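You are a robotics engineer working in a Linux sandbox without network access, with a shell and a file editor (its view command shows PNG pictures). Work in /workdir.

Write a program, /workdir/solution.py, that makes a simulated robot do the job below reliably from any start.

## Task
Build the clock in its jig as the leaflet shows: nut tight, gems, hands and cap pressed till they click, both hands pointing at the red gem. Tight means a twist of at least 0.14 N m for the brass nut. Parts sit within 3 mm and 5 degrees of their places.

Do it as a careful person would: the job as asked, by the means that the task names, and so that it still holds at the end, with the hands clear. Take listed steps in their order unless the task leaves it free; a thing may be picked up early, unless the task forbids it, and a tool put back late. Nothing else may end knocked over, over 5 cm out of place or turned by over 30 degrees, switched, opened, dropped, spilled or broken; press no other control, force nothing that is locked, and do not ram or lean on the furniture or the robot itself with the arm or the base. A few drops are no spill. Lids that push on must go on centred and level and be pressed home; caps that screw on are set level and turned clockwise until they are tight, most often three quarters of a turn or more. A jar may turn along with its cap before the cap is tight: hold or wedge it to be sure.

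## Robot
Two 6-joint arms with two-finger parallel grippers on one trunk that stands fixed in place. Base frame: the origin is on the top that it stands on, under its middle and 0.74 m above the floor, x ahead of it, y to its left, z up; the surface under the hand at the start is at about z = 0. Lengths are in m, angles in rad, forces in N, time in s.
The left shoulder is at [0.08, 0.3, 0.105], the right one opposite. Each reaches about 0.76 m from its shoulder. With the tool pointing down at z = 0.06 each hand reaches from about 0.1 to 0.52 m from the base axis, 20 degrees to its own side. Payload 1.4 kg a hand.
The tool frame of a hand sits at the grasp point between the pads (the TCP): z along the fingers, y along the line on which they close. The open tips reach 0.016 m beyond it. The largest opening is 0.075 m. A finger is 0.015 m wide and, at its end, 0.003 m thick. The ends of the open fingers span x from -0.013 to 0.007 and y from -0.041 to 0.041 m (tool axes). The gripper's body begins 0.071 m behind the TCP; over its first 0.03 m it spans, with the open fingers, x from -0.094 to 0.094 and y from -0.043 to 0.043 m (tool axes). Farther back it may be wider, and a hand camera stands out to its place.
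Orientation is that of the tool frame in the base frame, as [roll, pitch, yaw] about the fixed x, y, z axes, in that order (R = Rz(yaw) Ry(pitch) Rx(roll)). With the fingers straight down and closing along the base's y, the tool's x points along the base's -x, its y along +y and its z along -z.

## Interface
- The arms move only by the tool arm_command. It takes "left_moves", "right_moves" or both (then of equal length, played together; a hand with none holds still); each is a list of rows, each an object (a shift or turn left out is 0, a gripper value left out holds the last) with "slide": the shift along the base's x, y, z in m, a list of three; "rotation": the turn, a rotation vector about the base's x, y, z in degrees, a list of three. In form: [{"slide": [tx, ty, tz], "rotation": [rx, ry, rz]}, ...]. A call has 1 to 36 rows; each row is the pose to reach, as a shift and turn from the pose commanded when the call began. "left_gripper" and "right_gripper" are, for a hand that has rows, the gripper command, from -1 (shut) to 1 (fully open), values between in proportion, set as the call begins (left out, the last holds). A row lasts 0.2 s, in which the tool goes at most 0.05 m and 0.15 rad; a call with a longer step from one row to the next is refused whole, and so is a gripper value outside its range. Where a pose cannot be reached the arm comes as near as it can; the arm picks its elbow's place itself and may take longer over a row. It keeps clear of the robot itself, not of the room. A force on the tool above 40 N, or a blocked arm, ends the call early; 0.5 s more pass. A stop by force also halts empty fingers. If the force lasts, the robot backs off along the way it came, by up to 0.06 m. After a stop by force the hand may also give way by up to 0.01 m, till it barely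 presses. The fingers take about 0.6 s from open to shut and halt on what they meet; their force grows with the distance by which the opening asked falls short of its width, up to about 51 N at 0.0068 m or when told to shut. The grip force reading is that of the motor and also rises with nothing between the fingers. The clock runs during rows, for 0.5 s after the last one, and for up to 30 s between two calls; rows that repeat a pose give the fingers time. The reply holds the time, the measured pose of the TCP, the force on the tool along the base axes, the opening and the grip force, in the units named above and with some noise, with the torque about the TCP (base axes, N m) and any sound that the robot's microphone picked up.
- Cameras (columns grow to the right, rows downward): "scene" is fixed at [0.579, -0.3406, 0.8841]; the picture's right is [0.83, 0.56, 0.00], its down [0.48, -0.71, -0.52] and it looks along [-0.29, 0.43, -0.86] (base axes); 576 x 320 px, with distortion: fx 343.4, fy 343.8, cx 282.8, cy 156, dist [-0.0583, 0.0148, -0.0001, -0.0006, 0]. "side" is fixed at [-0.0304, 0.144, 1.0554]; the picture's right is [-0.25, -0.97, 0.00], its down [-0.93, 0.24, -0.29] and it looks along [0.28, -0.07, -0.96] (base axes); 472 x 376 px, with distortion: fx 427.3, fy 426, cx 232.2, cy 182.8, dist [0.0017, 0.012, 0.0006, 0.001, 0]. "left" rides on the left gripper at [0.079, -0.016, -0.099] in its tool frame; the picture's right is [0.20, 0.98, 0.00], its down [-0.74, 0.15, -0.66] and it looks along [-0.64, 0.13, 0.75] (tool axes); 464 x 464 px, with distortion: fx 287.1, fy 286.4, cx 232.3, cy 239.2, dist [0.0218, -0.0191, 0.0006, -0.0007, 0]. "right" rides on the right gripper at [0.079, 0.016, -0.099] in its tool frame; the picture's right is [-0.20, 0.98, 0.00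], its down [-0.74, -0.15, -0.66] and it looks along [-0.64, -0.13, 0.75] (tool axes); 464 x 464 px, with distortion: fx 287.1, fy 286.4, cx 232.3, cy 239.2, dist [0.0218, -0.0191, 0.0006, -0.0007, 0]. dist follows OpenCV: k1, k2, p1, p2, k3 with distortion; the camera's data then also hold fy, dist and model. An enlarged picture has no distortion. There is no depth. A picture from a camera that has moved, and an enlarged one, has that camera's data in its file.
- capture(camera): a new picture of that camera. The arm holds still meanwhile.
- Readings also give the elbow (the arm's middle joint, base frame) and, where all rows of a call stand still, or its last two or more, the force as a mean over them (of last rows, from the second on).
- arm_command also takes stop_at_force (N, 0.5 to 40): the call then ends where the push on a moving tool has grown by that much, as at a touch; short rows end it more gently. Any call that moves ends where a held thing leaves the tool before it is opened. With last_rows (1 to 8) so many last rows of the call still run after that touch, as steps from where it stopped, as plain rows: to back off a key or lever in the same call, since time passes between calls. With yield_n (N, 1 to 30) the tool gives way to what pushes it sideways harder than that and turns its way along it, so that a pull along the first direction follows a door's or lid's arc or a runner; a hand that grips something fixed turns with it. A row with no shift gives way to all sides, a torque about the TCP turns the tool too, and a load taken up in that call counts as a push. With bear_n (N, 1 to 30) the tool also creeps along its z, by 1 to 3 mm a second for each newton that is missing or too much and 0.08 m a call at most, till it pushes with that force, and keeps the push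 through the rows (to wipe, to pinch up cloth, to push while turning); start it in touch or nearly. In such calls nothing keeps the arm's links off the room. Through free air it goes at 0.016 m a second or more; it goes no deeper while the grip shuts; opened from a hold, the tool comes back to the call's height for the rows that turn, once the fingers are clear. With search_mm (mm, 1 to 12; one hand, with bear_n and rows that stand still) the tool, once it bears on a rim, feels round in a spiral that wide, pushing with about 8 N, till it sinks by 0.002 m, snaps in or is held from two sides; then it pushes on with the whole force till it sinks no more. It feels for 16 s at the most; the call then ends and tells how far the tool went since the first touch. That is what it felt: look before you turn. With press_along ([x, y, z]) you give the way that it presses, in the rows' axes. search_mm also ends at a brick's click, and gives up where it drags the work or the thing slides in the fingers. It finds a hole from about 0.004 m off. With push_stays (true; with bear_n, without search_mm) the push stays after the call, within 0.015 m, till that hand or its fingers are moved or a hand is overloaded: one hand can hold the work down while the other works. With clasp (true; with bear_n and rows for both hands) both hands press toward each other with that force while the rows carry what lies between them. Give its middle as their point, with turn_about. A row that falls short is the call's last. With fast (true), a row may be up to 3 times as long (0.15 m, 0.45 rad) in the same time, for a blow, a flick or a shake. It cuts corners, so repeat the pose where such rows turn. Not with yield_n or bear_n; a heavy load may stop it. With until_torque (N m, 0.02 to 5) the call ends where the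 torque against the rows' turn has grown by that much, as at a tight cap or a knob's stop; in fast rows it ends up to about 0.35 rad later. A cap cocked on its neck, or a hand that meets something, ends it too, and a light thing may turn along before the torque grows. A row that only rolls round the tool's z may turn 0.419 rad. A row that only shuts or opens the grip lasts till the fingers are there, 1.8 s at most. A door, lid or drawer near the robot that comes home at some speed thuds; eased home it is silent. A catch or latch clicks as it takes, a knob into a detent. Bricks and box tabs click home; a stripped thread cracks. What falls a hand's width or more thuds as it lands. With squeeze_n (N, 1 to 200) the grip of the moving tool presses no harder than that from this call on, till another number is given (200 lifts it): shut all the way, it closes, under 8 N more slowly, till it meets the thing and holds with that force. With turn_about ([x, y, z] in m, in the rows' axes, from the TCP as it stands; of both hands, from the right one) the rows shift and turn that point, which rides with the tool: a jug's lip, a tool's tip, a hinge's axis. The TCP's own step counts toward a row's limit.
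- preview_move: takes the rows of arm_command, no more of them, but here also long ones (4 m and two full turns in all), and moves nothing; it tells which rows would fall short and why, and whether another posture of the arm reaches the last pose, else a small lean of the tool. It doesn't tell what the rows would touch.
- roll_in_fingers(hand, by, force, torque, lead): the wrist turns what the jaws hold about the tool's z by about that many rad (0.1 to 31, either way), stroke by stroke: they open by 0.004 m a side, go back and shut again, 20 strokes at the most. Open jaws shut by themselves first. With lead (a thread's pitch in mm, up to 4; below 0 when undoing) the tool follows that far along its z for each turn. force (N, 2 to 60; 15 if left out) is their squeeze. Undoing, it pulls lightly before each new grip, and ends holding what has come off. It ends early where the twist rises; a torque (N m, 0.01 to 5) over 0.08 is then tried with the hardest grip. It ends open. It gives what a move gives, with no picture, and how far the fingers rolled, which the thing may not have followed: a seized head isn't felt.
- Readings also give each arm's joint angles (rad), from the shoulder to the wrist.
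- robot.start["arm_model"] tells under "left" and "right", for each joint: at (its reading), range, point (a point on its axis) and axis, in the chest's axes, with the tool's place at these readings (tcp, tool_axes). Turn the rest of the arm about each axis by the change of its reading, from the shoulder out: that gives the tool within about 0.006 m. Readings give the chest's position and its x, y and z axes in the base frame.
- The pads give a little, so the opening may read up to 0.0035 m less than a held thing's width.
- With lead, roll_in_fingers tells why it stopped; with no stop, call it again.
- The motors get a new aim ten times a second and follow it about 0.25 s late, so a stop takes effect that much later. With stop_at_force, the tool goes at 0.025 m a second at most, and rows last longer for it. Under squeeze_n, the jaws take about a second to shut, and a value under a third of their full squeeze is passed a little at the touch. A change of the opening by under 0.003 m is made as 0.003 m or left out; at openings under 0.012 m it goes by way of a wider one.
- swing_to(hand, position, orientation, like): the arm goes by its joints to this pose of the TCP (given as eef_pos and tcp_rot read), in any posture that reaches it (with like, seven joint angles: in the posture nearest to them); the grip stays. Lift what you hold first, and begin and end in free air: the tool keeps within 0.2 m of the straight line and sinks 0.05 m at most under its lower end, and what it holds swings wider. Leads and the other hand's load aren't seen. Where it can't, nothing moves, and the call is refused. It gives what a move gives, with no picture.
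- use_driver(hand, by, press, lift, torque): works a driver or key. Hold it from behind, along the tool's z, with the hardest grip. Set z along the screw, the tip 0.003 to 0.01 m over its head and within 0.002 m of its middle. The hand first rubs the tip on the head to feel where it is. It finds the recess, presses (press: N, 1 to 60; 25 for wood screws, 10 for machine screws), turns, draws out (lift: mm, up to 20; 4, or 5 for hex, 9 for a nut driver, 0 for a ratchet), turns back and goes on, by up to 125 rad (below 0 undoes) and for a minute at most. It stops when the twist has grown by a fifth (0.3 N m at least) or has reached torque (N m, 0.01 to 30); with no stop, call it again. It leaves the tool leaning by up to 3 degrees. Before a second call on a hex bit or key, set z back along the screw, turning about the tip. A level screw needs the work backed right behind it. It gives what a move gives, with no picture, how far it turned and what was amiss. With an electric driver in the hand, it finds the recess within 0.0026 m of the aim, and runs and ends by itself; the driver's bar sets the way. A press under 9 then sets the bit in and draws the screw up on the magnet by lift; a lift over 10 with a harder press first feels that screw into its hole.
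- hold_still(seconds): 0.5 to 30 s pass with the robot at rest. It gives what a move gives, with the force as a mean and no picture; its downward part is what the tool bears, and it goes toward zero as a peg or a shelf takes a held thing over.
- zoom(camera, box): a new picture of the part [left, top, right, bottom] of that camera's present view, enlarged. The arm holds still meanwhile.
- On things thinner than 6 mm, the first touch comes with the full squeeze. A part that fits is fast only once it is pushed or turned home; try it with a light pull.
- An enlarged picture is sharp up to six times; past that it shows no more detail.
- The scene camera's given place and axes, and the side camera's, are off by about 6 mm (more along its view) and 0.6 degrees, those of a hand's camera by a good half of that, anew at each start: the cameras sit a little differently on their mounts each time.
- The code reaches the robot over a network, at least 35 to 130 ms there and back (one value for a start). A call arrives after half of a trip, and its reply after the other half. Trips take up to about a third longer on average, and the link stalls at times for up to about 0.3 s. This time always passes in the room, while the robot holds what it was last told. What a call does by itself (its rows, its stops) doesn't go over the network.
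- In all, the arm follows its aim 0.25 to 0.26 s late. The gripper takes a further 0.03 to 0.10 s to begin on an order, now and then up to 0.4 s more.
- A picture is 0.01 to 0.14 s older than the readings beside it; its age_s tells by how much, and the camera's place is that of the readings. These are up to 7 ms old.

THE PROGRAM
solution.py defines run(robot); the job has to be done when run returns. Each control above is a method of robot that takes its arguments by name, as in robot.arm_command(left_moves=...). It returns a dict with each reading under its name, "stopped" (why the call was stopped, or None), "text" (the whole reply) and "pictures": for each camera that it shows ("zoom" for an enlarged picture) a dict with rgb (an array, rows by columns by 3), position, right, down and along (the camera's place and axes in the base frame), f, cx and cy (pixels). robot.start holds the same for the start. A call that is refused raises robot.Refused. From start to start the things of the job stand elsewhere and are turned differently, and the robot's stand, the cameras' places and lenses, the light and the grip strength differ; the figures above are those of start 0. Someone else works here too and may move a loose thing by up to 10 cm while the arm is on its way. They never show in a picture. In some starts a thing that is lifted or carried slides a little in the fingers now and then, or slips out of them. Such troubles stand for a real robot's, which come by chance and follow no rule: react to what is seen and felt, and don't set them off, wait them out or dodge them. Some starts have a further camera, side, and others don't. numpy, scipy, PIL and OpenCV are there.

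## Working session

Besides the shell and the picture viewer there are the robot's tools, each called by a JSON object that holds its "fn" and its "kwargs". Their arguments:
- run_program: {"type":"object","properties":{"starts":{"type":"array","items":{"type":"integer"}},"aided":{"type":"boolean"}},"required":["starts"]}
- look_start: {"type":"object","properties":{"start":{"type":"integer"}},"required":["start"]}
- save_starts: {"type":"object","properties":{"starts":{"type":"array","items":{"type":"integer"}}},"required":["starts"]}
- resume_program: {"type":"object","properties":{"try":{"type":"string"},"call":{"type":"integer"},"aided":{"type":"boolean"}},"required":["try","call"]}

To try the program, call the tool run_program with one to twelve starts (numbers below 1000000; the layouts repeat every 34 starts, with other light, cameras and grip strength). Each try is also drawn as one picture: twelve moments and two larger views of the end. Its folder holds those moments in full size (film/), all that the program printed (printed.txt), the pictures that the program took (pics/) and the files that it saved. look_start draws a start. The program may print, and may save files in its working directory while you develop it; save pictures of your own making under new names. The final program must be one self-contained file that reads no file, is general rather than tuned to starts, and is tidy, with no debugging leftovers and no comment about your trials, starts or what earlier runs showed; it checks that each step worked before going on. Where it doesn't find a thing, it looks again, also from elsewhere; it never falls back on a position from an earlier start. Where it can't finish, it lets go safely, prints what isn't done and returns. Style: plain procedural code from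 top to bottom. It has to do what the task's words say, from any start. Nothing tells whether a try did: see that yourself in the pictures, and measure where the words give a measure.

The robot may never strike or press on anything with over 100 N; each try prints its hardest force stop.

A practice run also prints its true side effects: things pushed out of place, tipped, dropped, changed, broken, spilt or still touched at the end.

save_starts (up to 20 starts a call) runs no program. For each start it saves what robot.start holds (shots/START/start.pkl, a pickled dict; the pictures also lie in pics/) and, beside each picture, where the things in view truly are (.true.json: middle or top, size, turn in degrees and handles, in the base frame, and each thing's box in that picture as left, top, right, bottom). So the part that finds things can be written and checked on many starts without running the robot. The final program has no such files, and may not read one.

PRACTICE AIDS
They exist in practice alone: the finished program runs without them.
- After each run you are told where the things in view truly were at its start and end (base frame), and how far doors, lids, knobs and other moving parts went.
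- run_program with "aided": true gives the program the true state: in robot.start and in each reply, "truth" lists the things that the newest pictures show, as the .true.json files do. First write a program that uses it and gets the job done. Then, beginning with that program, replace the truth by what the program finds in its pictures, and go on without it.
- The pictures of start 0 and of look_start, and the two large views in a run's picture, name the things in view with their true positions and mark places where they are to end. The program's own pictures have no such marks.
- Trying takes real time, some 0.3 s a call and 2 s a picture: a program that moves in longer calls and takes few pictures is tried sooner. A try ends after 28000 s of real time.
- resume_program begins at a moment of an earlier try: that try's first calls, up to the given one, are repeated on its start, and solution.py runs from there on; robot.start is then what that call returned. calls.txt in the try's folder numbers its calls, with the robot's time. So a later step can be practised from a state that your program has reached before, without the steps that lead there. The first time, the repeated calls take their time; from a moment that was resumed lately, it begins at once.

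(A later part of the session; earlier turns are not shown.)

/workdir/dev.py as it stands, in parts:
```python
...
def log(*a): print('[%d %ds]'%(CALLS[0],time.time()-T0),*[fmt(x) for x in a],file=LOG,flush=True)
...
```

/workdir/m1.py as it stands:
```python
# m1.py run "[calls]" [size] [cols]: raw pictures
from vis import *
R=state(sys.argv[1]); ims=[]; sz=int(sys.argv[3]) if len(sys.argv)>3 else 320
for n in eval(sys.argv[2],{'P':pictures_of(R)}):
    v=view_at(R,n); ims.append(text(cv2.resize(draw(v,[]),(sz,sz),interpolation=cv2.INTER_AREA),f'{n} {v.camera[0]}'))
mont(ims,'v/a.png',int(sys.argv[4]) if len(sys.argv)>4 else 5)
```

{"fn": "run_program", "kwargs": {"starts": [1,2,6,16]}}

```text
start 1: the program ran to its end; ended at 946 s after 425 calls; force stops 0; side effects: none; picture: runs/027_start1/film.png
truly, at the start (base frame, m): clock movement middle [0.167, 0.146, 0.027], turned -105.0 degrees; rubber washer middle [0.424, -0.021, 0.02], turned -88.0 degrees; clock dial middle [0.296, 0.395, 0.032], turned -88.0 degrees; steel washer middle [0.426, -0.071, 0.019], turned -88.0 degrees; brass nut middle [0.428, -0.121, 0.022], turned -88.0 degrees; hour hand middle [0.485, -0.031, 0.022], turned -178.0 degrees; minute hand middle [0.488, -0.141, 0.022], turned -178.0 degrees; centre cap middle [0.381, -0.209, 0.006], turned -121.0 degrees; green gem middle [0.292, -0.085, 0.017], turned -90.0 degrees; pink gem middle [0.292, -0.165, 0.017], turned -40.0 degrees; blue gem middle [0.107, -0.036, 0.008], turned -141.0 degrees; green gem middle [0.105, -0.135, 0.008], turned 110.0 degrees; pink gem middle [0.201, -0.2, 0.008], turned -142.0 degrees; blue gem middle [0.332, -0.085, 0.017], turned -90.0 degrees; green gem middle [0.069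, -0.082, 0.009], turned -137.0 degrees; pink gem middle [0.25, 0.004, 0.009], turned 159.0 degrees
truly, at the end (base frame, m): clock movement middle [0.331, 0.13, 0.047], turned -91.0 degrees; rubber washer middle [0.338, 0.13, 0.038], turned -83.0 degrees; clock dial middle [0.337, 0.13, 0.042], turned -90.0 degrees; steel washer middle [0.337, 0.13, 0.045], turned 28.0 degrees; brass nut middle [0.337, 0.13, 0.05], turned -46.0 degrees; hour hand middle [0.487, -0.031, 0.022], turned -178.0 degrees; minute hand middle [0.49, -0.141, 0.022], turned -178.0 degrees; centre cap middle [0.381, -0.209, 0.006], turned -121.0 degrees; green gem middle [0.292, -0.085, 0.017], turned -90.0 degrees; pink gem middle [0.292, -0.165, 0.017], turned -40.0 degrees; blue gem middle [0.107, -0.036, 0.008], turned -141.0 degrees; green gem middle [0.105, -0.135, 0.008], turned 110.0 degrees; pink gem middle [0.201, -0.2, 0.008], turned -142.0 degrees; blue gem middle [0.332, -0.085, 0.017], turned -90.0 degrees; green gem middle [0.069, -0.082, 0.009], turned -137.0 degrees; pink gem middle [0.25, 0.004, 0.009], turned 159.0 degrees
blue gem: the blue gem did not click
blue gem: the blue gem did not click
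blue gem: the blue gem did not click
blue gem: the blue gem did not click
blue gem: the blue gem did not click
blue gem: the blue gem did not click
Stopped, because the blue gem could not be set in.
Not done: blue gem, blue gem, blue gem, green gem, green gem, green gem, green gem, pink gem, pink gem, pink gem, pink gem, hour hand, minute hand, cap

start 2: the program ran to its end; ended at 765 s after 390 calls; force stops 0; side effects: none; picture: runs/027_start2/film.png
truly, at the start (base frame, m): clock movement middle [0.193, 0.373, 0.027], turned 105.0 degrees; rubber washer middle [0.422, 0.065, 0.02], turned -90.0 degrees; clock dial middle [0.37, 0.524, 0.032], turned -97.0 degrees; steel washer middle [0.422, 0.015, 0.019], turned -90.0 degrees; brass nut middle [0.422, -0.035, 0.022], turned -90.0 degrees; hour hand middle [0.482, 0.052, 0.022], turned 180.0 degrees; minute hand middle [0.482, -0.058, 0.022], turned -180.0 degrees; centre cap middle [0.463, -0.159, 0.006], turned 12.0 degrees; green gem middle [0.292, 0.015, 0.017], turned -90.0 degrees; pink gem middle [0.375, -0.012, 0.008], turned 10.0 degrees; blue gem middle [0.035, 0.125, 0.008], turned 145.0 degrees; green gem middle [0.393, -0.185, 0.008], turned 167.0 degrees; pink gem middle [0.108, -0.022, 0.009], turned 142.0 degrees; blue gem middle [0.446, 0.126, 0.009], turned 24.0 degrees; green gem middle [0.165, 0.034, 0.009], turned -16.0 degrees; pink gem middle [0.292, 0.055, 0.017], turned -90.0 degrees
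truly, at the end (base frame, m): clock movement middle [0.277, 0.106, 0.041], turned -118.0 degrees; rubber washer middle [0.282, 0.105, 0.031], turned 166.0 degrees; clock dial middle [0.282, 0.105, 0.035], turned -118.0 degrees; steel washer middle [0.283, 0.104, 0.038], turned 160.0 degrees; brass nut middle [0.282, 0.103, 0.043], turned -98.0 degrees; hour hand middle [0.486, 0.053, 0.022], turned 179.0 degrees; minute hand middle [0.485, -0.057, 0.022], turned 179.0 degrees; centre cap middle [0.463, -0.159, 0.006], turned 12.0 degrees; green gem middle [0.378, -0.201, 0.008], turned 97.0 degrees; pink gem middle [0.375, -0.012, 0.008], turned 10.0 degrees; blue gem middle [0.035, 0.125, 0.008], turned 145.0 degrees; green gem middle [0.393, -0.185, 0.008], turned 167.0 degrees; pink gem middle [0.108, -0.022, 0.009], turned 142.0 degrees; blue gem middle [0.099, 0.033, 0.009], turned -92.0 degrees; green gem middle [0.165, 0.034, 0.009], turned -16.0 degrees; pink gem middle [0.292, 0.052, 0.017], turned -90.0 degrees
steel washer: something is in the way of the left hand
steel washer: something is in the way of the left hand
steel washer: something is in the way of the left hand
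blue gem: the blue gem did not click
blue gem: the blue gem did not click
blue gem: the left camera does not show the dial
blue gem: the left camera does not show the dial
blue gem: the left camera does not show the dial
blue gem: the left camera does not show the dial
Stopped, because the blue gem could not be set in.
Not done: blue gem, blue gem, blue gem, green gem, green gem, green gem, green gem, pink gem, pink gem, pink gem, pink gem, hour hand, minute hand, cap

start 6: the program ran to its end; ended at 256 s after 113 calls; force stops 0; side effects: clock dial is still touched; picture: runs/027_start6/film.png
truly, at the start (base frame, m): clock movement middle [0.153, 0.512, 0.027], turned 107.0 degrees; rubber washer middle [0.422, 0.165, 0.02], turned -90.0 degrees; clock dial middle [0.365, 0.631, 0.032], turned -100.0 degrees; steel washer middle [0.422, 0.115, 0.019], turned -90.0 degrees; brass nut middle [0.422, 0.065, 0.022], turned -90.0 degrees; hour hand middle [0.482, 0.152, 0.022], turned 180.0 degrees; minute hand middle [0.482, 0.042, 0.022], turned -180.0 degrees; centre cap middle [0.375, -0.014, 0.006], turned 21.0 degrees; green gem middle [0.297, 0.121, 0.017], turned -93.0 degrees; pink gem middle [0.335, 0.079, 0.017], turned -93.0 degrees; blue gem middle [0.204, 0.145, 0.008], turned -58.0 degrees; green gem middle [0.287, -0.028, 0.008], turned -83.0 degrees; pink gem middle [0.204, -0.01, 0.008], turned -77.0 degrees; blue gem middle [0.337, 0.119, 0.017], turned -93.0 degrees; green gem middle [0.164, 0.197, 0.009], turned -102.0 degrees; pink gem middle [0.3, 0.161, 0.017], turned -93.0 degrees
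truly, at the end (base frame, m): clock movement middle [0.33, 0.367, 0.047], turned 91.0 degrees; rubber washer middle [0.336, 0.359, 0.046], turned -179.0 degrees; clock dial middle [0.102, 0.421, 0.094], turned -78.0 degrees; steel washer middle [0.422, 0.114, 0.019], turned -90.0 degrees; brass nut middle [0.422, 0.064, 0.022], turned -90.0 degrees; hour hand middle [0.482, 0.152, 0.022], turned -180.0 degrees; minute hand middle [0.482, 0.042, 0.022], turned 180.0 degrees; green gem middle [0.297, 0.121, 0.017], turned -93.0 degrees; pink gem middle [0.335, 0.079, 0.017], turned -93.0 degrees; blue gem middle [0.204, 0.145, 0.008], turned -58.0 degrees; green gem middle [0.287, -0.028, 0.008], turned -83.0 degrees; pink gem middle [0.204, -0.01, 0.008], turned -77.0 degrees; blue gem middle [0.337, 0.119, 0.017], turned -93.0 degrees; green gem middle [0.164, 0.197, 0.009], turned -102.0 degrees; pink gem middle [0.3, 0.161, 0.017], turned -93.0 degrees; blue gem middle [0.261, -0.064, 0.009], turned -94.0 degrees
Stopped, because the dial is not where it should be.
Not done: dial, steel washer, nut, red gem, blue gem, blue gem, blue gem, green gem, green gem, green gem, green gem, pink gem, pink gem, pink gem, pink gem, hour hand, minute hand, cap

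start 16: the program ran to its end; ended at 274 s after 142 calls; force stops 0; side effects: clock works is still touched; picture: runs/027_start16/film.png
truly, at the start (base frame, m): clock movement middle [0.178, 0.168, 0.027], turned 27.0 degrees; rubber washer middle [0.422, 0.015, 0.02], turned -90.0 degrees; clock dial middle [0.34, 0.478, 0.032], turned -116.0 degrees; steel washer middle [0.422, -0.035, 0.019], turned -90.0 degrees; brass nut middle [0.422, -0.085, 0.022], turned -90.0 degrees; hour hand middle [0.482, 0.002, 0.022], turned 180.0 degrees; minute hand middle [0.482, -0.108, 0.022], turned -180.0 degrees; centre cap middle [0.385, -0.213, 0.006], turned -88.0 degrees; green gem middle [0.292, -0.035, 0.017], turned -90.0 degrees; pink gem middle [0.332, -0.075, 0.017], turned -90.0 degrees; blue gem middle [0.227, 0.073, 0.008], turned 82.0 degrees; green gem middle [0.186, -0.149, 0.008], turned 107.0 degrees; pink gem middle [0.243, -0.2, 0.008], turned -24.0 degrees; blue gem middle [0.332, -0.035, 0.017], turned -90.0 degrees; green gem middle [0.087, -0.004, 0.009], turned 113.0 degrees; pink gem middle [0.239, 0.057, 0.008], turned 171.0 degrees
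truly, at the end (base frame, m): clock movement middle [0.056, 0.489, 0.145], turned 25.0 degrees; rubber washer middle [0.044, 0.481, 0.134], turned -30.0 degrees; clock dial middle [0.34, 0.478, 0.032], turned -116.0 degrees; steel washer middle [0.422, -0.035, 0.019], turned -90.0 degrees; brass nut middle [0.422, -0.085, 0.022], turned -90.0 degrees; hour hand middle [0.482, 0.002, 0.022], turned -180.0 degrees; minute hand middle [0.482, -0.108, 0.022], turned -180.0 degrees; centre cap middle [0.385, -0.213, 0.006], turned -88.0 degrees; green gem middle [0.292, -0.035, 0.017], turned -90.0 degrees; pink gem middle [0.332, -0.075, 0.017], turned -90.0 degrees; blue gem middle [0.227, 0.073, 0.008], turned 82.0 degrees; green gem middle [0.186, -0.149, 0.008], turned 107.0 degrees; pink gem middle [0.243, -0.2, 0.008], turned -24.0 degrees; blue gem middle [0.332, -0.035, 0.017], turned -90.0 degrees; green gem middle [0.087, -0.004, 0.009], turned 113.0 degrees; pink gem middle [0.239, 0.057, 0.008], turned 171.0 degrees
rubber washer: the rubber washer does not go over the thread
rubber washer: the rubber washer cannot reach its seat as it is held
rubber washer: something is in the way of the left hand
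rubber washer: the rubber washer cannot reach its seat as it is held
rubber washer: the rubber washer slipped out of the fingers
rubber washer: stopped in row 4 (left hand): the held thing left the tool; the commanded pose is now the measured one
Stopped, because the rubber washer could not be set in.
Not done: rubber washer, dial, steel washer, nut, red gem, blue gem, blue gem, blue gem, green gem, green gem, green gem, green gem, pink gem, pink gem, pink gem, pink gem, hour hand, minute hand, cap
```

```bash
cd /workdir; cut -c1-230 runs/027_start1/log.txt | sed 's/; the commanded pose is now the measured one//g' | head -190
```

```text
[42 135s] survey [('base', '(339.3 128.3 0.0 y-0.4 t0.0)'), ('tray', '(293.5 -107.7 0.0 y-0.2 t0.0)'), ('dial', '(301.3 394.0 30.0 y1.5 t0.0)'), ('board', '(461.6 -107.5 0.0 y1.7 t0.0)'), ('rubber washer', '(425.7 -24.7 18.1 y0.3 
[42 135s] CHECKPOINT survey
[45 161s] search ['movement'] [200.0, 48.3, 0.0] 1 []
[47 167s] search ['movement'] [160.0, 168.3, 0.0] 1 []
[52 182s] search ['movement'] [200.0, -31.7, 0.0] 1 []
[57 198s] search ['movement'] [80.0, 128.3, 0.0] 1 []
[59 201s] search ['movement'] [360.0, 8.3, 0.0] 1 []
[61 206s] search ['movement'] [120.0, 208.3, 0.0] 1 [('movement', '(174.6 143.7 0.1 y-15.6 t0.2)')]
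[61 206s] plan movement (174.6 143.7 0.1 y-15.6 t0.2) left (174.9 143.5 35.1 y134.4 t179.8) lean 0.0 direct True 0.07
[64 214s] inspect left movement (175.4 142.6 -0.9 y-15.1 t0.4) q 0.71 s 0.68 moved [0.7, -0.9, -0.9] sunk 1.11
[67 218s] gap 6.2 r[0.1, -0.5, -0.3] s[1.0, -1.0, 0.3]
[69 221s] in hand movement q 0.7 s 0.63 r[-0.8, 0.4, -2.0] s[-0.6, 0.3, -0.3] [-1.9, 0.0, 9.5]
[71 227s] host base q 0.44 r[0.1, 0.5, -0.1] s[-1.0, -0.6, -0.8]
[72 228s] in hand movement q 0.65 s 0.61 r[0.2, 0.1, -0.1] s[0.0, -0.1, -0.0] [-1.9, 0.0, 9.4]
[72 228s] off [0.6, -0.5, 33.4] 1.46
[74 231s] settled [-0.9, 0.6, 22.8]
[75 236s] sunk to [-1.1, 1.0, 18.5] [0.4, 0.2, 2.7]
[76 251s]   > arm_command {'bear_n': 6, 'press_along': [0, 0, -1], 'search_mm': 3} {'stopped': 'stopped in row 4 (left hand): it sank and bears again, or is held from two sides', 'the le
[76 251s] sunk to [2.9, 1.3, -0.2] [-1.0, -0.6, 2.1]
[79 254s] placed movement
[79 254s] CHECKPOINT movement
[79 255s] plan rubber washer (425.7 -24.7 18.1 y0.3 t0.5) left (424.8 -24.1 32.7 y146.0 t164.5) lean 15.0 direct True 0.71
[85 262s] inspect left rubber washer (425.5 -23.8 17.5 y3.5 t1.1) q 0.81 s 0.95 moved [-0.2, 0.9, -0.6] sunk 0.7
[89 269s] gap 23.0 r[0.2, 0.4, -0.2] s[-1.0, 0.1, -1.9]
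[91 272s] in hand rubber washer q 0.77 s 0.87 r[0.1, 0.7, 0.2] s[0.8, 0.2, 1.0] [2.5, 0.2, 13.4]
[94 281s] host base q 0.52 r[-0.5, -0.5, -0.0] s[2.1, -0.3, -0.5]
[95 282s] in hand rubber washer q 0.76 s 0.86 r[0.1, -0.1, 0.3] s[0.1, -0.0, -0.2] [2.6, 0.2, 13.2]
[95 282s] off [-2.4, 0.5, 48.2] 0.82
[98 288s] settled [-0.1, -0.5, 40.9]
[100 293s] host base q 0.46 r[-0.1, -0.1, 0.0] s[0.6, 0.6, 0.4]
[101 294s] in hand rubber washer q 0.73 s 0.79 r[-0.2, -0.6, 0.0] s[0.2, -0.1, -0.3] [2.8, 0.1, 12.9]
[103 297s] in hand rubber washer q 0.75 s 0.68 r[-0.2, -0.8, 0.0] s[0.2, 0.0, -0.5] [3.1, 0.1, 12.4]
[103 297s] washer at [0.7, 0.5, 8.0]
[106 301s] placed rubber washer
[106 301s] CHECKPOINT rubber washer
[109 313s] watch base 0.46 (339.6 128.4 0.5 y-0.3 t0.4) r[0.6, 0.4, 0.3] s[-1.4, 0.4, 1.5] False
[110 315s] dial plan 50.0 110.0 16.0 [80.0, 8.0]
[112 321s] host dial q 0.37 r[-0.2, -0.1, 0.1] s[0.3, 1.9, 3.9]
[114 323s] host dial q 0.37 r[0.2, -0.1, 0.2] s[0.5, 0.9, -0.5]
[119 335s] dial gap 3.6
[121 348s] watch dial 0.44 (337.4 125.9 96.7 y-31.1 t7.5) r[-0.5, -0.1, -0.7] s[-2.7, 0.0, -2.3] True
[121 348s] dial off [-2.8, -2.4, 56.2] 6.85
[125 354s] watch dial 0.46 (340.8 127.5 85.1 y-30.6 t7.9) r[-0.1, 0.0, -0.0] s[0.1, -0.5, 0.4] True
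[125 354s] dial off [0.7, -0.8, 44.6] 7.18
[129 361s] watch dial 0.45 (340.2 127.2 83.9 y-30.8 t7.6) r[-0.0, 0.0, -0.2] s[-0.8, -1.3, 0.2] True
[129 361s] dial off [0.0, -1.0, 43.4] 6.92
[131 364s] watch dial 0.47 (339.7 127.2 70.4 y-31.1 t8.3) r[0.1, -0.0, 0.0] s[0.4, -0.3, 0.4] True
[131 364s] dial off [-0.3, -1.1, 29.9] 7.66
[133 367s] watch dial 0.44 (339.8 127.5 58.4 y-31.2 t7.8) r[-0.1, 0.1, -0.1] s[-0.2, -0.4, 0.6] True
[133 367s] dial off [-0.1, -0.9, 17.9] 7.13
[137 380s] CHECKPOINT dial on
[139 382s] watch dial 0.47 (339.8 130.2 43.6 y-30.9 t3.0) r[-0.6, -3.3, 0.6] s[-0.1, 1.8, 1.1] True
[139 382s] dial lies (-0.1 1.8 3.1 y-30.6 t3.3)
[142 400s] stroked (-28.2 91.3 8.4 y-162.6 t175.7) [5.6, 5.4, 0.6]
[144 403s] watch dial 0.47 (339.4 127.2 39.8 y1.9 t0.1) r[-0.5, -0.3, 2.1] s[-0.3, -3.0, -2.7] True
[144 403s] dial lies (-0.5 -1.2 -0.7 y2.2 t0.3)
[145 405s] CHECKPOINT dial
[145 405s] plan steel washer (426.5 -74.2 18.0 y-4.7 t0.2) right (424.1 -75.7 32.8 y-149.5 t155.0) lean 25.0 direct True 1.08
[149 415s] inspect right steel washer (430.6 -72.5 16.1 y0.3 t0.1) q 0.77 s 0.84 moved [4.1, 1.7, -2.0] sunk 1.94
[153 423s] gap 20.4 r[-0.1, 0.2, -0.5] s[-1.3, -1.2, 0.1]
[155 426s] in hand steel washer q 0.72 s 0.75 r[-0.2, 0.1, 0.1] s[-0.3, -0.0, -1.1] [3.6, -0.0, 12.3]
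[158 435s] host dial q 0.55 r[0.6, 0.0, 2.7] s[-3.4, -0.9, 0.6]
[159 437s] in hand steel washer q 0.72 s 0.72 r[-0.0, -0.1, -0.1] s[0.2, 0.0, -0.3] [3.8, -0.0, 12.0]
[159 437s] off [-1.0, -1.7, 37.7] 1.42
[162 444s] settled [-0.4, -0.4, 34.1]
[164 450s] host dial q 0.52 r[0.1, 0.0, -0.1] s[-0.1, 0.2, -0.0]
[165 450s] in hand steel washer q 0.69 s 0.64 r[0.8, -3.9, 0.1] s[-0.3, 0.0, -0.3] [3.6, 0.0, 11.7]
[171 482s] in hand steel washer q 0.8 s 0.76 r[0.4, 1.7, 0.4] s[0.0, -0.0, -0.1] [3.6, 0.0, 11.6]
[171 482s] washer at [0.3, 0.4, 4.8]
[174 495s] placed steel washer
[174 495s] CHECKPOINT steel washer
[174 496s] plan nut (427.9 -123.8 18.0 y-0.2 t0.2) right (425.3 -125.4 36.3 y-148.2 t154.9) lean 25.0 direct True 1.06
[177 501s] inspect right nut (434.1 -122.8 15.2 y-0.1 t0.6) q 0.78 s 0.91 moved [6.2, 1.0, -2.8] sunk 2.92
[182 509s] gap 20.4 r[-0.1, -0.1, -0.2] s[0.1, -1.1, 0.5]
[184 512s] in hand nut q 0.89 s 0.82 r[-0.4, -0.1, 0.1] s[-0.9, -0.1, 0.1] [2.4, -0.2, 13.7]
[188 521s] host dial q 0.52 r[-0.1, -0.2, -2.0] s[3.5, -0.5, 0.7]
[189 522s] in hand nut q 0.8 s 0.77 r[-0.3, -0.0, -0.2] s[0.1, -0.0, -0.2] [2.5, -0.2, 13.5]
[189 522s] off [-6.0, -0.4, 35.1] 0.79
[191 526s] settled [-0.2, 0.0, 36.8]
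[192 526s] host dial q 0.51 r[-0.1, 0.0, 0.0] s[0.6, -0.3, -1.2]
[193 527s] in hand nut q 0.87 s 0.8 r[-0.2, 0.2, -0.1] s[0.1, 0.0, -0.1] [2.6, -0.2, 13.4]
[193 527s] off [-1.7, 0.0, 38.0] 0.39
[203 545s] settled [-0.9, 0.5, 32.2]
[205 563s] sunk to [-0.0, 2.1, 6.1] [2.3, 2.5, 5.0]
[208 568s] placed nut
[208 568s] CHECKPOINT nut on
[214 584s] host dial q 0.43 r[-0.1, 0.2, -0.5] s[-1.2, 1.4, -0.1]
[223 650s] nut turned 209.62 -104.62 None [-1.0, -1.2, -0.6] [0.01, -0.06, 0.05]
[228 704s] nut turned 418.37 -103.76 None [1.2, -2.3, 2.5] [-0.03, 0.06, 0.05]
[233 781s] nut turned 626.73 -103.36 None [2.1, -2.1, -2.1] [-0.04, -0.01, 0.07]
[238 839s] nut turned 835.49 -103.76 None [1.7, -1.3, -2.3] [-0.02, -0.02, 0.06]
[243 937s] nut turned 1043.96 -103.47 None [1.7, -1.8, 0.4] [-0.06, -0.08, 0.11]
[248 983s] nut turned 1252.6 -103.64 None [1.9, -2.2, 0.5] [-0.05, 0.0, 0.08]
[253 1040s] nut turned 1461.24 -103.64 None [1.5, -1.6, 3.0] [-0.13, -0.02, 0.11]
[259 1078s] nut turned 1669.99 -103.75 None [2.5, -1.2, -0.9] [-0.06, -0.08, 0.04]
[264 1119s] nut turned 1878.34 -103.36 None [2.8, -2.3, 2.8] [-0.01, -0.06, 0.12]
[269 1155s] nut turned 2087.38 -104.04 None [0.9, -1.8, -0.2] [-0.06, -0.06, 0.04]
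[274 1192s]   > arm_command {'until_torque': 0.1} {'stopped': 'stopped in row 21 (left hand): the torque grew by the amount asked', 'stopped in row 21 (left hand)': 'the torque grew by t
[274 1192s] nut turned 2221.98 -29.6 stopped in row 21 (left hand): the torque grew by the amount asked [-0.6, 1.0, -0.3] [-0.02, 0.0, 0.0]
[279 1203s]   > arm_command {'until_torque': 0.22} {'stopped': 'stopped in row 4 (left hand): the torque grew by the amount asked', 'stopped in row 4 (left hand)': 'the torque grew by th
[279 1203s] nut turned 2228.73 73.25 stopped in row 4 (left hand): the torque grew by the amount asked [1.9, -0.2, 0.5] [-0.01, -0.01, -0.14]
[281 1206s] CHECKPOINT nut
[281 1206s] plan red gem (148.1 -131.7 4.0 y-3.9 t0.3) left (148.0 -131.4 22.2 y99.2 t174.9) lean 5.0 direct True 0.17
[285 1212s] inspect left red gem (148.8 -128.2 4.9 y-0.1 t0.1) q 0.68 s 0.84 moved [0.7, 3.5, 0.9] sunk -0.92
[289 1216s] gap 14.6 r[0.5, 0.4, 0.2] s[-0.6, 2.6, -0.8]
[291 1218s] in hand red gem q 0.78 s 0.73 r[-1.7, -0.2, 0.3] s[-1.2, 0.1, 0.3] [0.9, 0.0, 13.6]
[294 1223s] host dial q 0.44 r[0.0, 0.1, 0.8] s[-1.5, -1.8, 0.0]
[295 1224s] in hand red gem q 0.79 s 0.73 r[0.2, 0.2, -0.2] s[-0.0, 0.0, 0.1] [0.9, 0.1, 13.7]
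[295 1224s] off [0.3, -0.9, 15.0] 0.21
[297 1229s] settled [-0.4, -0.5, 5.8]
[298 1237s]   > arm_command {'bear_n': 28, 'press_along': [0, 0, -1]} {'heard': 'snap'}
[298 1237s] pressed to [-0.1, 1.6, -2.8] [0.3, 0.2, 28.8]
[299 1238s] in hand red gem q 0.76 s 0.7 r[-0.3, -2.2, -0.1] s[-0.1, 0.0, -0.2] [0.9, 0.1, 13.5]
[299 1238s] home at [0.0, 1.8, -2.9] 0.27
[302 1246s] placed red gem
[302 1246s] CHECKPOINT red gem
[302 1248s] plan blue gem (285.9 -238.7 4.0 y-2.8 t0.1) right (285.1 -239.1 22.6 y-156.1 t170.1) lean 10.0 direct True 0.29
[306 1257s] inspect right blue gem (286.2 -236.8 5.1 y-7.9 t0.9) q 0.67 s 0.75 moved [0.2, 1.9, 1.1] sunk -1.13
[309 1261s] gap 14.4 r[0.1, 0.0, -0.2] s[-0.3, 0.4, -0.7]
[311 1264s] in hand blue gem q 0.62 s 0.44 r[-0.4, 1.1, 0.0] s[-1.1, 0.1, 2.1] [0.7, 0.1, 17.4]
[313 1269s] host dial q 0.52 r[-0.1, -0.1, -0.5] s[1.9, -0.7, 0.1]
[314 1270s] in hand blue gem q 0.56 s 0.47 r[0.2, -0.8, -0.1] s[-0.6, -0.1, 0.8] [0.1, 0.0, 18.2]
[314 1270s] off [-0.2, 3.2, 15.6] 1.52
[317 1273s] settled [0.8, -0.0, 6.8]
[318 1280s] pressed to [-3.7, -2.4, -3.0] [-1.2, -1.3, 27.6]
[319 1320s]   > arm_command {'bear_n': 28, 'press_along': [0, 0, -1], 'search_mm': 3} {'the right tool went since the first touch': [0.0002, 0.0003, 0.0001]}
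[319 1320s] pressed to [-1.1, -2.1, 1.7] [-0.6, 0.1, 10.5]
[320 1327s] pressed to [-2.9, -3.4, -2.9] [-0.7, -1.8, 28.3]
[320 1327s] TROUBLE blue gem the blue gem did not click
[323 1331s] host dial q 0.53 r[0.0, 0.2, 0.1] s[-0.1, 0.1, 0.0]
[324 1332s] in hand blue gem q 0.54 s 0.44 r[0.3, 0.0, 0.2] s[0.1, -0.1, -0.2] [0.2, -0.0, 18.0]
[324 1332s] off [0.3, -1.6, 14.7] 0.84
[331 1341s] settled [-0.7, -0.1, 6.4]
[332 1347s] pressed to [-4.4, -2.0, -2.6] [-1.3, -1.5, 28.8]
[333 1383s]   > arm_command {'bear_n': 28, 'press_along': [0, 0, -1], 'search_mm': 3} {'the right tool went since the first touch': [0.0001, 0.0004, 0.0001]}
[333 1383s] pressed to [-2.4, -1.5, 1.9] [0.2, -0.9, 13.4]
[334 1389s] pressed to [-4.3, -2.2, -3.0] [-0.6, -2.2, 26.9]
[334 1389s] TROUBLE blue gem the blue gem did not click
[335 1391s] lay (99.6 17.1 25.7 y-97.1 t170.0) (100.0 20.0 4.0 y48.3 t0.2)
[338 1395s] in hand blue gem q 0.75 s 0.71 r[-0.1, 1.1, -0.1] s[0.0, 0.1, -0.1] [0.2, 0.0, 17.9]
[343 1398s] inspect right blue gem (98.7 17.5 4.6 y39.2 t0.8) q 0.68 s 0.81 moved [-1.9, -2.3, 1.4] sunk -0.63
[343 1399s] plan blue gem (98.7 17.5 4.0 y39.2 t0.8) right (98.6 16.4 22.6 y-98.2 t169.2) lean 10.0 direct True -0.09
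[344 1401s] inspect right blue gem (98.8 17.4 3.8 y40.3 t0.5) q 0.66 s 0.81 moved [0.1, -0.1, -0.2] sunk 0.19
[349 1404s] gap 14.4 r[-0.0, 0.1, 0.2] s[-0.5, 0.3, 0.8]
[351 1405s] in hand blue gem q 0.64 s 0.55 r[0.1, 0.5, -0.1] s[-1.6, 0.1, 0.5] [-0.5, 0.1, 14.1]
[354 1411s] host dial q 0.53 r[0.1, -0.0, 0.5] s[-2.5, 1.7, 1.0]
[355 1411s] in hand blue gem q 0.57 s 0.46 r[0.6, -1.3, 0.0] s[-0.3, -0.1, 0.4] [-0.7, -0.0, 14.5]
[355 1411s] off [-0.2, -3.3, 11.9] 0.95
[357 1413s] settled [0.2, 0.4, 7.0]
[358 1418s] pressed to [-5.2, -2.9, -3.0] [-1.5, -1.8, 28.1]
[359 1449s]   > arm_command {'bear_n': 28, 'press_along': [0, 0, -1], 'search_mm': 3} {'the right tool went since the first touch': [0.0, 0.0003, 0.0001]}
[359 1449s] pressed to [-3.3, -2.2, 1.1] [-2.4, -3.6, 9.5]
[360 1455s] pressed to [-4.9, -3.2, -3.5] [-3.0, -2.4, 27.3]
[360 1455s] TROUBLE blue gem the blue gem did not click
[363 1459s] host dial q 0.53 r[-0.1, -0.2, -0.4] s[3.0, -1.5, -0.4]
[364 1459s] in hand blue gem q 0.59 s 0.5 r[-0.6, 1.0, 0.1] s[-0.1, 0.1, 0.1] [-0.9, 0.0, 14.5]
[364 1459s] off [-4.3, 5.0, 15.8] 2.09
[366 1461s] settled [-0.1, -0.3, 12.0]
[367 1462s] host dial q 0.53 r[0.1, -0.1, 0.0] s[0.1, 0.0, 1.0]
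[368 1462s] in hand blue gem q 0.58 s 0.51 r[0.5, -1.2, -0.3] s[-0.0, -0.1, -0.1] [-0.8, 0.0, 14.4]
[368 1462s] off [-1.2, -0.4, 11.0] 1.04
[372 1466s] settled [-0.5, -0.7, 5.9]
[373 1471s] pressed to [-4.2, -3.7, -3.6] [-0.3, -2.2, 27.2]
[374 1505s]   > arm_command {'bear_n': 28, 'press_along': [0, 0, -1], 'search_mm': 3} {'the right tool went since the first touch': [0.0, 0.0003, 0.0001]}
[374 1505s] pressed to [-2.3, -2.7, 0.9] [-2.6, -3.2, 9.7]
[375 1511s] pressed to [-4.0, -3.9, -4.5] [0.1, -1.5, 27.4]
[375 1511s] TROUBLE blue gem the blue gem did not click
[376 1514s] lay (99.6 16.7 22.1 y-97.1 t170.0) (100.0 20.1 4.0 y46.8 t1.1)
[378 1518s] in hand blue gem q 0.7 s 0.67 r[-0.1, 1.5, -0.0] s[0.1, -0.0, 0.1] [-0.8, -0.0, 14.5]
[383 1522s] inspect right blue gem (99.2 18.3 4.8 y4.7 t1.1) q 0.67 s 0.8 moved [-1.4, -1.4, 1.2] sunk -0.73
[383 1523s] plan blue gem (99.2 18.3 4.0 y4.7 t1.1) right (99.1 17.1 22.6 y-95.1 t168.9) lean 10.0 direct True -0.08
[385 1525s] inspect right blue gem (98.4 18.1 4.0 y38.9 t0.9) q 0.65 s 0.8 moved [-0.8, -0.2, -0.1] sunk 0.05
[390 1530s] gap 14.4 r[-0.0, -0.0, -0.1] s[0.1, 0.3, 0.7]
[392 1532s] in hand blue gem q 0.72 s 0.75 r[0.5, 1.0, -0.0] s[-1.3, 0.1, 1.1] [-0.2, 0.1, 15.0]
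[396 1538s] host dial q 0.55 r[0.0, -0.0, 0.1] s[-0.9, 0.8, -0.2]
[397 1538s] in hand blue gem q 0.55 s 0.5 r[0.6, -1.2, 0.0] s[-0.2, -0.2, 0.3] [-0.2, -0.1, 15.3]
[397 1538s] off [0.4, -1.7, 13.1] 1.21
[400 1542s] settled [0.6, 0.4, 6.3]
[401 1549s] pressed to [-3.3, -4.0, -3.7] [-0.7, -2.0, 27.7]
[402 1601s]   > arm_command {'bear_n': 28, 'press_along': [0, 0, -1], 'search_mm': 3} {'the right tool went since the first touch': [0.0, 0.0002, 0.0]}
[402 1601s] pressed to [-2.3, -2.1, 0.9] [-1.4, -4.6, 9.8]
[403 1610s] pressed to [-4.2, -3.6, -4.1] [-0.6, -2.1, 26.8]
[403 1610s] TROUBLE blue gem the blue gem did not click
[406 1615s] host dial q 0.54 r[0.0, 0.3, 0.1] s[-0.5, -0.4, -1.1]
[407 1616s] in hand blue gem q 0.55 s 0.48 r[-0.0, -0.5, -0.1] s[0.0, 0.0, -0.3] [-0.2, -0.0, 15.0]
[407 1616s] off [-1.8, 0.0, 15.1] 0.53
[411 1623s] settled [0.5, 0.3, 6.9]
[412 1631s] pressed to [-1.9, -2.6, -2.1] [-1.2, -2.3, 27.3]
[413 1679s]   > arm_command {'bear_n': 28, 'press_along': [0, 0, -1], 'search_mm': 3} {'the right tool went since the first touch': [0.0, 0.0003, 0.0]}
[413 1679s] pressed to [-1.5, -0.5, 2.2] [-1.8, -3.5, 9.8]
```

```bash
cd /workdir; ls runs/027_start1/ runs/027_start1/film | head -40; python3 m1.py 027_start1 "[291,295,299,302,311,314,324,355,364,368,397,407]" 300 6; grep -n "" runs/027_start1/calls.txt | sed -n '298p;318,320p' | cut -c1-600
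```

```text
runs/027_start1/:
calls.txt
film
film.png
log.txt
pics
printed.txt
rec.pkl
solution.py
state_106.pkl
state_137.pkl
state_145.pkl
state_174.pkl
state_208.pkl
state_281.pkl
state_302.pkl
state_42.pkl
state_79.pkl

runs/027_start1/film:
00_0s.png
01_32s.png
02_80s.png
03_125s.png
04_165s.png
05_227s.png
06_290s.png
07_405s.png
08_519s.png
09_656s.png
10_897s.png
11_946s.png
298:298 661.3 s arm_command
318:318 697.8 s arm_command
319:319 714.6 s arm_command
320:320 717.6 s arm_command
```

View /workdir/v/a.png

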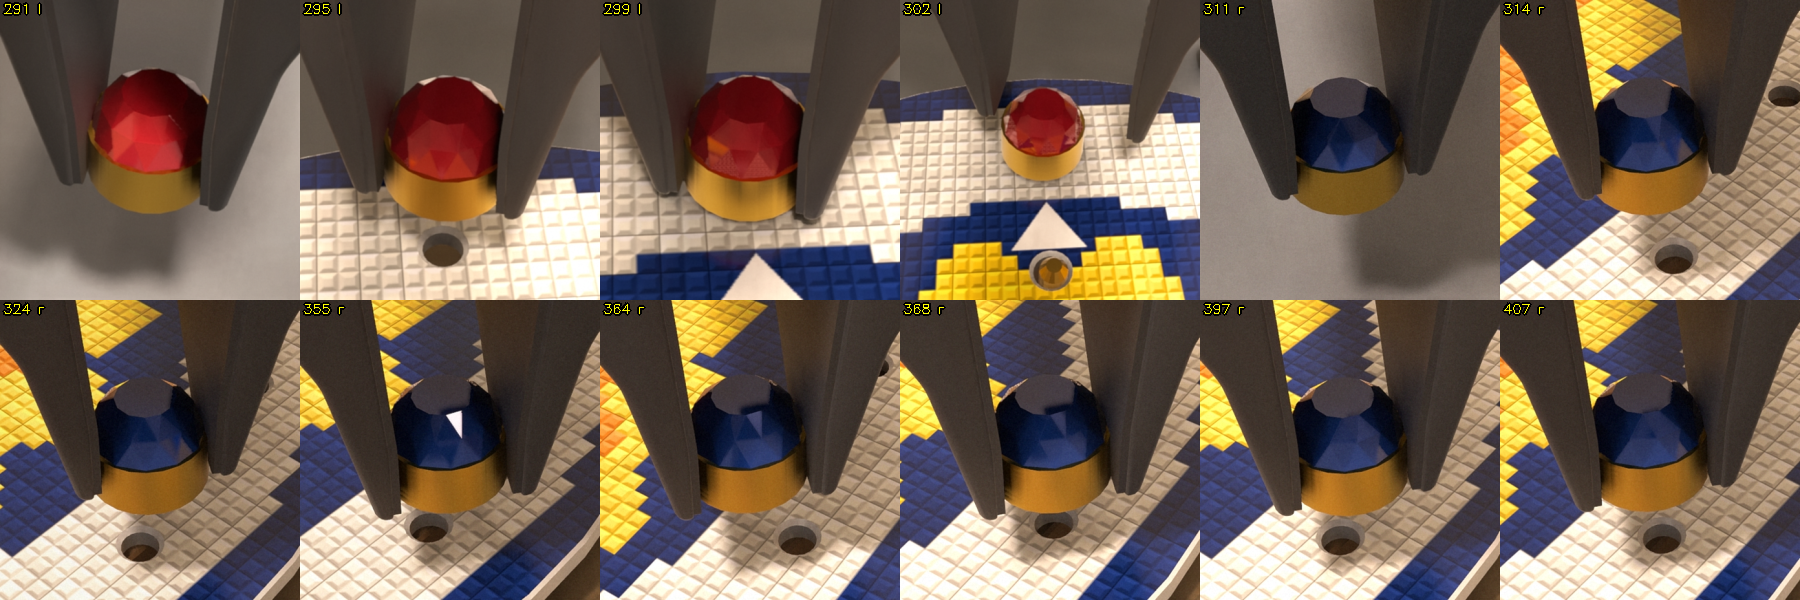

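```bash
cd /workdir; cat > lg.sh <<'EOF'
#!/bin/bash
# lg.sh run from to [width]: log lines between two call numbers
awk -v a=$2 -v b=$3 '{n=substr($1,2)+0; if(n>=a&&n<=b) print}' runs/$1/log.txt | sed "s/; the commanded pose is now the measured one//g; s/, 'stopped in row [0-9]* ([a-z]* hand)': '[^']*'//; s/'press_along': \[0, 0, -1\]//; s/, /,/g" | cut -c1-${4:-170}
EOF
chmod +x lg.sh; ./lg.sh 027_start2 44 200; echo ...; ./lg.sh 027_start2 290 400 | grep -v "in hand"
```

```text
[44 166s] search ['movement'] [160.0,187.5,0.0] 1 []
[46 171s] search ['movement'] [160.0,267.5,0.0] 1 []
[48 175s] search ['movement'] [200.0,67.5,0.0] 1 []
[50 177s] search ['movement'] [80.0,147.5,0.0] 1 []
[52 182s] search ['movement'] [200.0,347.5,0.0] 1 [('movement','(185.0 368.6 0.4 y-165.3 t0.5)')]
[52 182s] plan movement (185.0 368.6 0.4 y-165.3 t0.5) left (184.6 369.0 35.4 y-45.3 t179.5) lean 0.0 direct True 0.14
[55 189s] inspect left movement (187.9 368.9 1.2 y-165.2 t0.5) q 0.75 s 0.61 moved [3.3,-0.0,0.8] sunk -0.8
[58 194s] gap 6.3 r[-0.3,0.0,-0.1] s[-0.1,0.6,0.7]
[60 196s] in hand movement q 0.73 s 0.64 r[-0.1,0.0,0.2] s[-0.3,0.1,-0.8] [-0.5,0.1,8.7]
[63 213s] host base q 0.52 r[0.0,0.3,-0.1] s[1.3,0.1,0.1]
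[64 214s] in hand movement q 0.74 s 0.64 r[0.1,-0.3,0.0] s[0.1,-0.0,-0.3] [-0.3,0.1,8.5]
[64 214s] off [-4.2,1.3,31.2] 0.88
[66 216s] settled [1.0,-0.1,27.6]
[67 217s] host base q 0.55 r[0.0,-0.1,0.2] s[0.4,1.4,-0.2]
[68 218s] in hand movement q 0.77 s 0.57 r[-0.3,0.7,-0.1] s[-0.2,0.1,0.4] [-0.8,-0.0,8.9]
[68 218s] off [1.5,-1.2,27.3] 0.73
[70 221s] settled [0.1,-0.1,23.2]
[71 225s] sunk to [0.0,-0.8,-0.3] [-1.5,0.3,6.6]
[74 230s] placed movement
[74 230s] CHECKPOINT movement
[74 230s] plan rubber washer (422.7 61.3 18.0 y1.4 t0.1) left (422.8 61.5 31.5 y-105.8 t179.9) lean 0.0 direct True 0.13
[77 238s] inspect left rubber washer (422.9 59.4 18.3 y-4.2 t1.9) q 0.85 s 0.94 moved [0.1,-2.0,0.3] sunk 0.1
[81 246s] gap 22.0 r[-0.1,0.0,0.3] s[-1.3,-0.3,1.9]
[83 250s] in hand rubber washer q 0.76 s 0.79 r[0.7,-0.6,0.2] s[-1.4,0.1,-2.0] [-0.9,0.2,9.0]
[85 263s] host base q 0.49 r[-0.0,-0.1,-0.1] s[-1.4,-0.8,-0.6]
[86 263s] in hand rubber washer q 0.76 s 0.65 r[-0.0,0.4,0.1] s[0.1,-0.0,-0.2] [-0.8,0.1,8.9]
[86 263s] off [-1.9,1.1,52.4] 0.41
[87 266s] settled [-0.2,0.1,42.5]
[89 271s] host base q 0.49 r[0.3,0.0,0.0] s[0.1,-1.3,0.1]
[90 272s] in hand rubber washer q 0.73 s 0.78 r[0.2,-0.1,0.2] s[0.1,-0.0,-0.3] [-0.6,0.1,8.5]
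[92 276s] in hand rubber washer q 0.75 s 0.62 r[0.1,0.6,0.1] s[0.1,-0.0,-0.2] [-0.5,0.1,8.3]
[92 276s] washer at [0.3,-0.7,7.1]
[95 282s] placed rubber washer
[95 282s] CHECKPOINT rubber washer
[99 295s] watch base 0.46 (337.8 227.5 0.8 y0.0 t0.5) r[-0.3,0.3,0.1] s[0.3,0.5,1.3] False
[100 298s] dial plan 60.0 105.0 16.0 [85.0,10.0]
[102 303s] host dial q 0.47 r[-0.3,-0.1,0.4] s[0.3,-1.3,3.4]
[105 306s] host dial q 0.45 r[0.2,-0.3,0.1] s[0.0,1.0,0.0]
[109 317s] dial gap 3.4
[111 326s] watch dial 0.46 (340.9 228.6 93.6 y-18.5 t11.2) r[1.0,0.2,0.2] s[-1.2,0.3,-3.8] True
[111 326s] dial off [2.3,1.0,52.9] 11.09
[113 329s] watch dial 0.46 (338.8 227.7 86.0 y-19.2 t11.5) r[-0.0,0.0,-0.0] s[-0.3,-0.0,0.2] True
[113 329s] dial off [0.3,0.1,45.3] 11.38
[116 333s] watch dial 0.5 (337.8 227.4 82.2 y-19.8 t11.0) r[0.1,-0.0,-0.0] s[0.4,-0.3,-0.0] True
[116 333s] dial off [-0.7,-0.2,41.5] 10.87
[118 336s] watch dial 0.44 (337.4 227.0 70.2 y-19.8 t11.0) r[-0.0,0.0,0.0] s[-0.2,0.2,0.6] True
[118 336s] dial off [-1.0,-0.6,29.4] 10.92
[121 341s] watch dial 0.51 (337.0 226.9 59.2 y-19.9 t11.2) r[-0.2,0.1,-0.1] s[-0.2,-0.9,0.5] True
[121 341s] dial off [-1.3,-0.6,18.5] 11.06
[128 362s] CHECKPOINT dial on
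[130 364s] watch dial 0.55 (339.4 229.9 44.1 y-20.4 t2.8) r[0.4,-3.2,-0.2] s[1.2,2.3,1.4] True
[130 364s] dial lies (1.2 2.3 3.4 y-20.4 t3.3)
[133 380s] stroked (-17.2 94.9 9.3 y-167.2 t176.3) [4.1,3.5,0.1]
[135 384s] watch dial 0.52 (338.3 226.8 40.2 y2.0 t0.2) r[0.4,-0.1,2.0] s[-1.1,-3.1,-2.5] True
[135 384s] dial lies (0.2 -0.7 -0.5 y2.0 t0.4)
[136 385s] CHECKPOINT dial
[136 386s] plan steel washer (422.9 11.6 18.0 y-1.7 t0.2) left (422.4 12.1 32.4 y139.2 t170.0) lean 10.0 direct True 0.41
[141 397s] inspect left steel washer (425.0 12.8 16.9 y-0.3 t0.3) q 0.74 s 0.93 moved [2.1,1.2,-1.2] sunk 1.18
[145 405s] gap 21.1 r[0.4,0.1,0.5] s[0.0,1.5,0.5]
[147 408s] in hand steel washer q 0.69 s 0.79 r[-0.1,0.3,0.3] s[0.6,0.1,-1.1] [2.4,0.1,11.1]
[150 417s] host dial q 0.53 r[-0.2,-0.1,2.1] s[0.8,-1.7,-0.2]
[151 418s] in hand steel washer q 0.74 s 0.78 r[0.1,-0.2,0.5] s[0.3,-0.1,-0.4] [2.7,0.1,10.6]
[151 418s] off [-0.2,1.3,40.9] 0.35
[153 422s] settled [0.1,-0.2,32.6]
[155 425s] host dial q 0.53 r[-0.0,-0.0,0.0] s[-0.2,-0.5,-0.0]
[156 426s] in hand steel washer q 0.77 s 0.78 r[0.1,0.2,0.4] s[-0.0,-0.0,0.1] [2.7,0.1,10.7]
[161 478s] TROUBLE steel washer something is in the way of the left hand
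[165 495s] host dial q 0.52 r[0.0,-0.0,-0.5] s[1.8,1.6,0.1]
[166 496s] in hand steel washer q 0.62 s 0.56 r[-0.3,-4.4,-0.2] s[0.2,0.0,-0.3] [3.0,0.1,10.4]
[166 496s] off [-2.5,-0.7,39.8] 4.06
[167 498s] settled [-0.3,-0.3,33.7]
[169 502s] host dial q 0.56 r[0.1,0.0,0.0] s[-0.5,-0.4,-0.3]
[170 502s] in hand steel washer q 0.69 s 0.53 r[0.1,0.0,-0.7] s[-0.0,-0.0,0.0] [3.0,0.0,10.4]
[176 563s] TROUBLE steel washer something is in the way of the left hand
[177 573s] lay (99.7 31.7 15.2 y98.4 t155.0) (100.1 29.7 3.6 y-33.2 t19.1)
[180 587s] in hand steel washer q 0.56 s -0.76 r[-0.7,-6.3,-0.1] s[-0.3,0.2,0.7] [2.7,0.2,11.1]
[183 594s] TROUBLE steel washer something is in the way of the left hand
[186 606s] host dial q 0.51 r[-0.1,0.1,-0.2] s[-1.0,-0.6,0.6]
[187 606s] in hand steel washer q 0.79 s 0.77 r[0.0,0.9,-0.6] s[0.5,-0.1,-0.7] [3.2,0.1,10.4]
[187 606s] off [3.9,-0.7,41.8] 1.11
[189 611s] settled [-0.8,0.6,39.1]
[190 612s] host dial q 0.5 r[-0.2,-0.2,-0.0] s[0.8,-0.5,0.1]
[191 612s] in hand steel washer q 0.78 s 0.33 r[-0.1,-0.2,-0.5] s[0.0,-0.0,-0.0] [3.2,0.1,10.4]
[191 612s] off [-0.7,1.0,39.0] 0.4
[194 618s] settled [-0.3,0.3,33.8]
[196 622s] host dial q 0.53 r[0.2,0.1,0.0] s[0.1,0.7,-0.4]
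[197 622s] in hand steel washer q 0.8 s 0.59 r[-0.4,-0.5,-0.7] s[0.2,0.0,-0.4] [3.5,0.1,10.0]
...
[293 1280s]   > arm_command {'until_torque': 0.22} {'stopped': 'stopped in row 6 (left hand): the torque grew by the amount asked'}
[293 1280s] nut turned 2243.49 55.87 stopped in row 6 (left hand): the torque grew by the amount asked [1.5,0.5,1.7] [-0.05,-0.13,-0.06]
[295 1282s] CHECKPOINT nut
[295 1283s] plan red gem (292.7 -29.1 12.0 y-9.8 t0.2) left (293.0 -29.1 29.7 y-178.4 t179.8) lean 0.0 direct True 0.11
[298 1287s] inspect left red gem (291.6 -28.8 12.0 y3.2 t0.9) q 0.63 s 0.81 moved [-1.1,0.4,0.0] sunk -0.02
[301 1291s] gap 14.6 r[-0.2,0.3,-0.3] s[0.4,-0.8,1.0]
[306 1300s] host dial q 0.48 r[0.0,-0.2,-1.8] s[0.0,3.3,0.3]
[307 1300s] off [0.2,-1.3,13.3] 0.69
[308 1301s] settled [-0.2,-0.1,7.1]
[309 1316s]   > arm_command {'bear_n': 28,} {'heard': 'snap'}
[309 1316s] pressed to [-2.8,-1.7,-3.5] [1.5,-4.4,28.6]
[310 1317s] home at [-2.9,-0.7,-3.3] -0.22
[313 1328s] placed red gem
[313 1328s] CHECKPOINT red gem
[313 1329s] plan blue gem (444.8 121.6 4.0 y-5.7 t0.1) left (444.9 121.8 21.7 y-130.3 t179.9) lean 0.0 direct True 0.08
[315 1334s] inspect left blue gem (445.6 120.4 3.6 y113.9 t0.2) q 0.66 s 0.79 moved [0.8,-1.2,-0.4] sunk 0.41
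[319 1338s] gap 14.6 r[0.1,0.1,-0.3] s[-1.3,-0.7,1.4]
[324 1346s] host dial q 0.52 r[0.1,0.1,0.2] s[0.1,-1.7,-0.5]
[325 1346s] off [1.3,1.3,14.3] 0.62
[327 1349s] settled [-0.4,0.3,6.2]
[328 1359s] pressed to [-2.0,2.6,-2.5] [2.1,0.1,26.7]
[329 1374s]   > arm_command {'bear_n': 28,,'search_mm': 3} {'stopped': 'stopped in row 4 (left hand): it sank and bears again,or is held from two sides','the left tool we
[329 1374s] pressed to [-1.0,1.2,0.9] [3.3,-2.0,8.7]
[330 1383s] pressed to [-1.7,3.0,-2.0] [3.6,-1.3,28.4]
[330 1383s] TROUBLE blue gem the blue gem did not click
[331 1387s]   > arm_command {} {'heard': 'snap'}
[332 1388s] host dial q 0.39 r[-1.1,0.6,-0.1] s[-0.6,0.7,9.4]
[333 1389s] off [-0.5,0.2,1.6] 1.45
[334 1392s] settled [-0.4,0.1,7.5]
[335 1402s] pressed to [-1.6,3.0,-12.6] [2.1,-1.3,25.3]
[336 1435s]   > arm_command {'bear_n': 28,,'search_mm': 3} {'stopped': 'stopped in row 4 (left hand): it sank and bears again,or is held from two sides','the left tool we
[336 1435s] pressed to [-1.2,0.6,-9.6] [1.1,-1.6,6.7]
[337 1449s] pressed to [-2.3,2.6,-12.6] [2.0,-0.8,26.9]
[337 1449s] TROUBLE blue gem the blue gem did not click
[338 1454s] lay (99.8 30.8 20.4 y98.4 t180.0) (99.9 30.0 4.0 y-19.0 t1.0)
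[339 1463s]   > arm_command {} {'heard': 'pop'}
[345 1468s] inspect left blue gem (100.5 32.9 4.4 y77.4 t0.3) q 0.74 s 0.84 moved [0.3,0.7,0.7] sunk -0.44
[345 1469s] plan blue gem (100.5 32.9 4.0 y77.4 t0.3) left (100.4 32.5 21.7 y96.1 t179.7) lean 0.0 direct True -0.36
[347 1470s] inspect left blue gem (100.1 33.2 4.1 y-1.3 t0.7) q 0.72 s 0.82 moved [-0.3,0.3,0.1] sunk -0.12
[352 1474s] gap 14.4 r[-0.2,0.1,0.2] s[0.1,0.2,0.1]
[356 1479s] host dial q 0.1 r[-0.4,0.3,0.3] s[-7.9,-14.4,3.0]
[356 1479s] TROUBLE blue gem the left camera does not show the dial
[359 1483s] host dial q 0.08 r[-0.5,0.0,-1.0] s[0.6,-0.4,1.7]
[359 1483s] TROUBLE blue gem the left camera does not show the dial
[360 1484s] lay (99.9 30.2 22.2 y98.4 t180.0) (100.0 30.0 4.0 y6.4 t0.5)
[367 1491s] inspect left blue gem (100.5 30.6 4.5 y0.2 t0.2) q 0.73 s 0.82 moved [0.7,0.3,-0.6] sunk -0.52
[367 1492s] plan blue gem (100.5 30.6 4.0 y0.2 t0.2) left (100.5 30.2 21.7 y93.0 t179.8) lean 0.0 direct True -0.34
[369 1494s] inspect left blue gem (99.4 30.7 4.1 y5.9 t0.4) q 0.69 s 0.81 moved [-1.1,0.2,0.1] sunk -0.08
[375 1498s] gap 14.4 r[0.1,0.3,0.1] s[-0.4,1.2,0.0]
[379 1503s] host dial q 0.1 r[-0.4,-0.4,0.9] s[-7.4,-13.9,2.9]
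[379 1503s] TROUBLE blue gem the left camera does not show the dial
[382 1506s] host dial q 0.09 r[0.4,0.2,-1.0] s[1.8,-0.8,-0.9]
[382 1506s] TROUBLE blue gem the left camera does not show the dial
[382 1506s] STOPPED the blue gem could not be set in
[382 1506s] lay (100.1 28.9 22.1 y98.4 t180.0) (100.0 30.0 4.0 y14.8 t0.6)
[388 1513s] inspect left blue gem (100.3 29.9 4.8 y68.8 t0.5) q 0.71 s 0.83 moved [0.4,0.1,0.7] sunk -0.82
```

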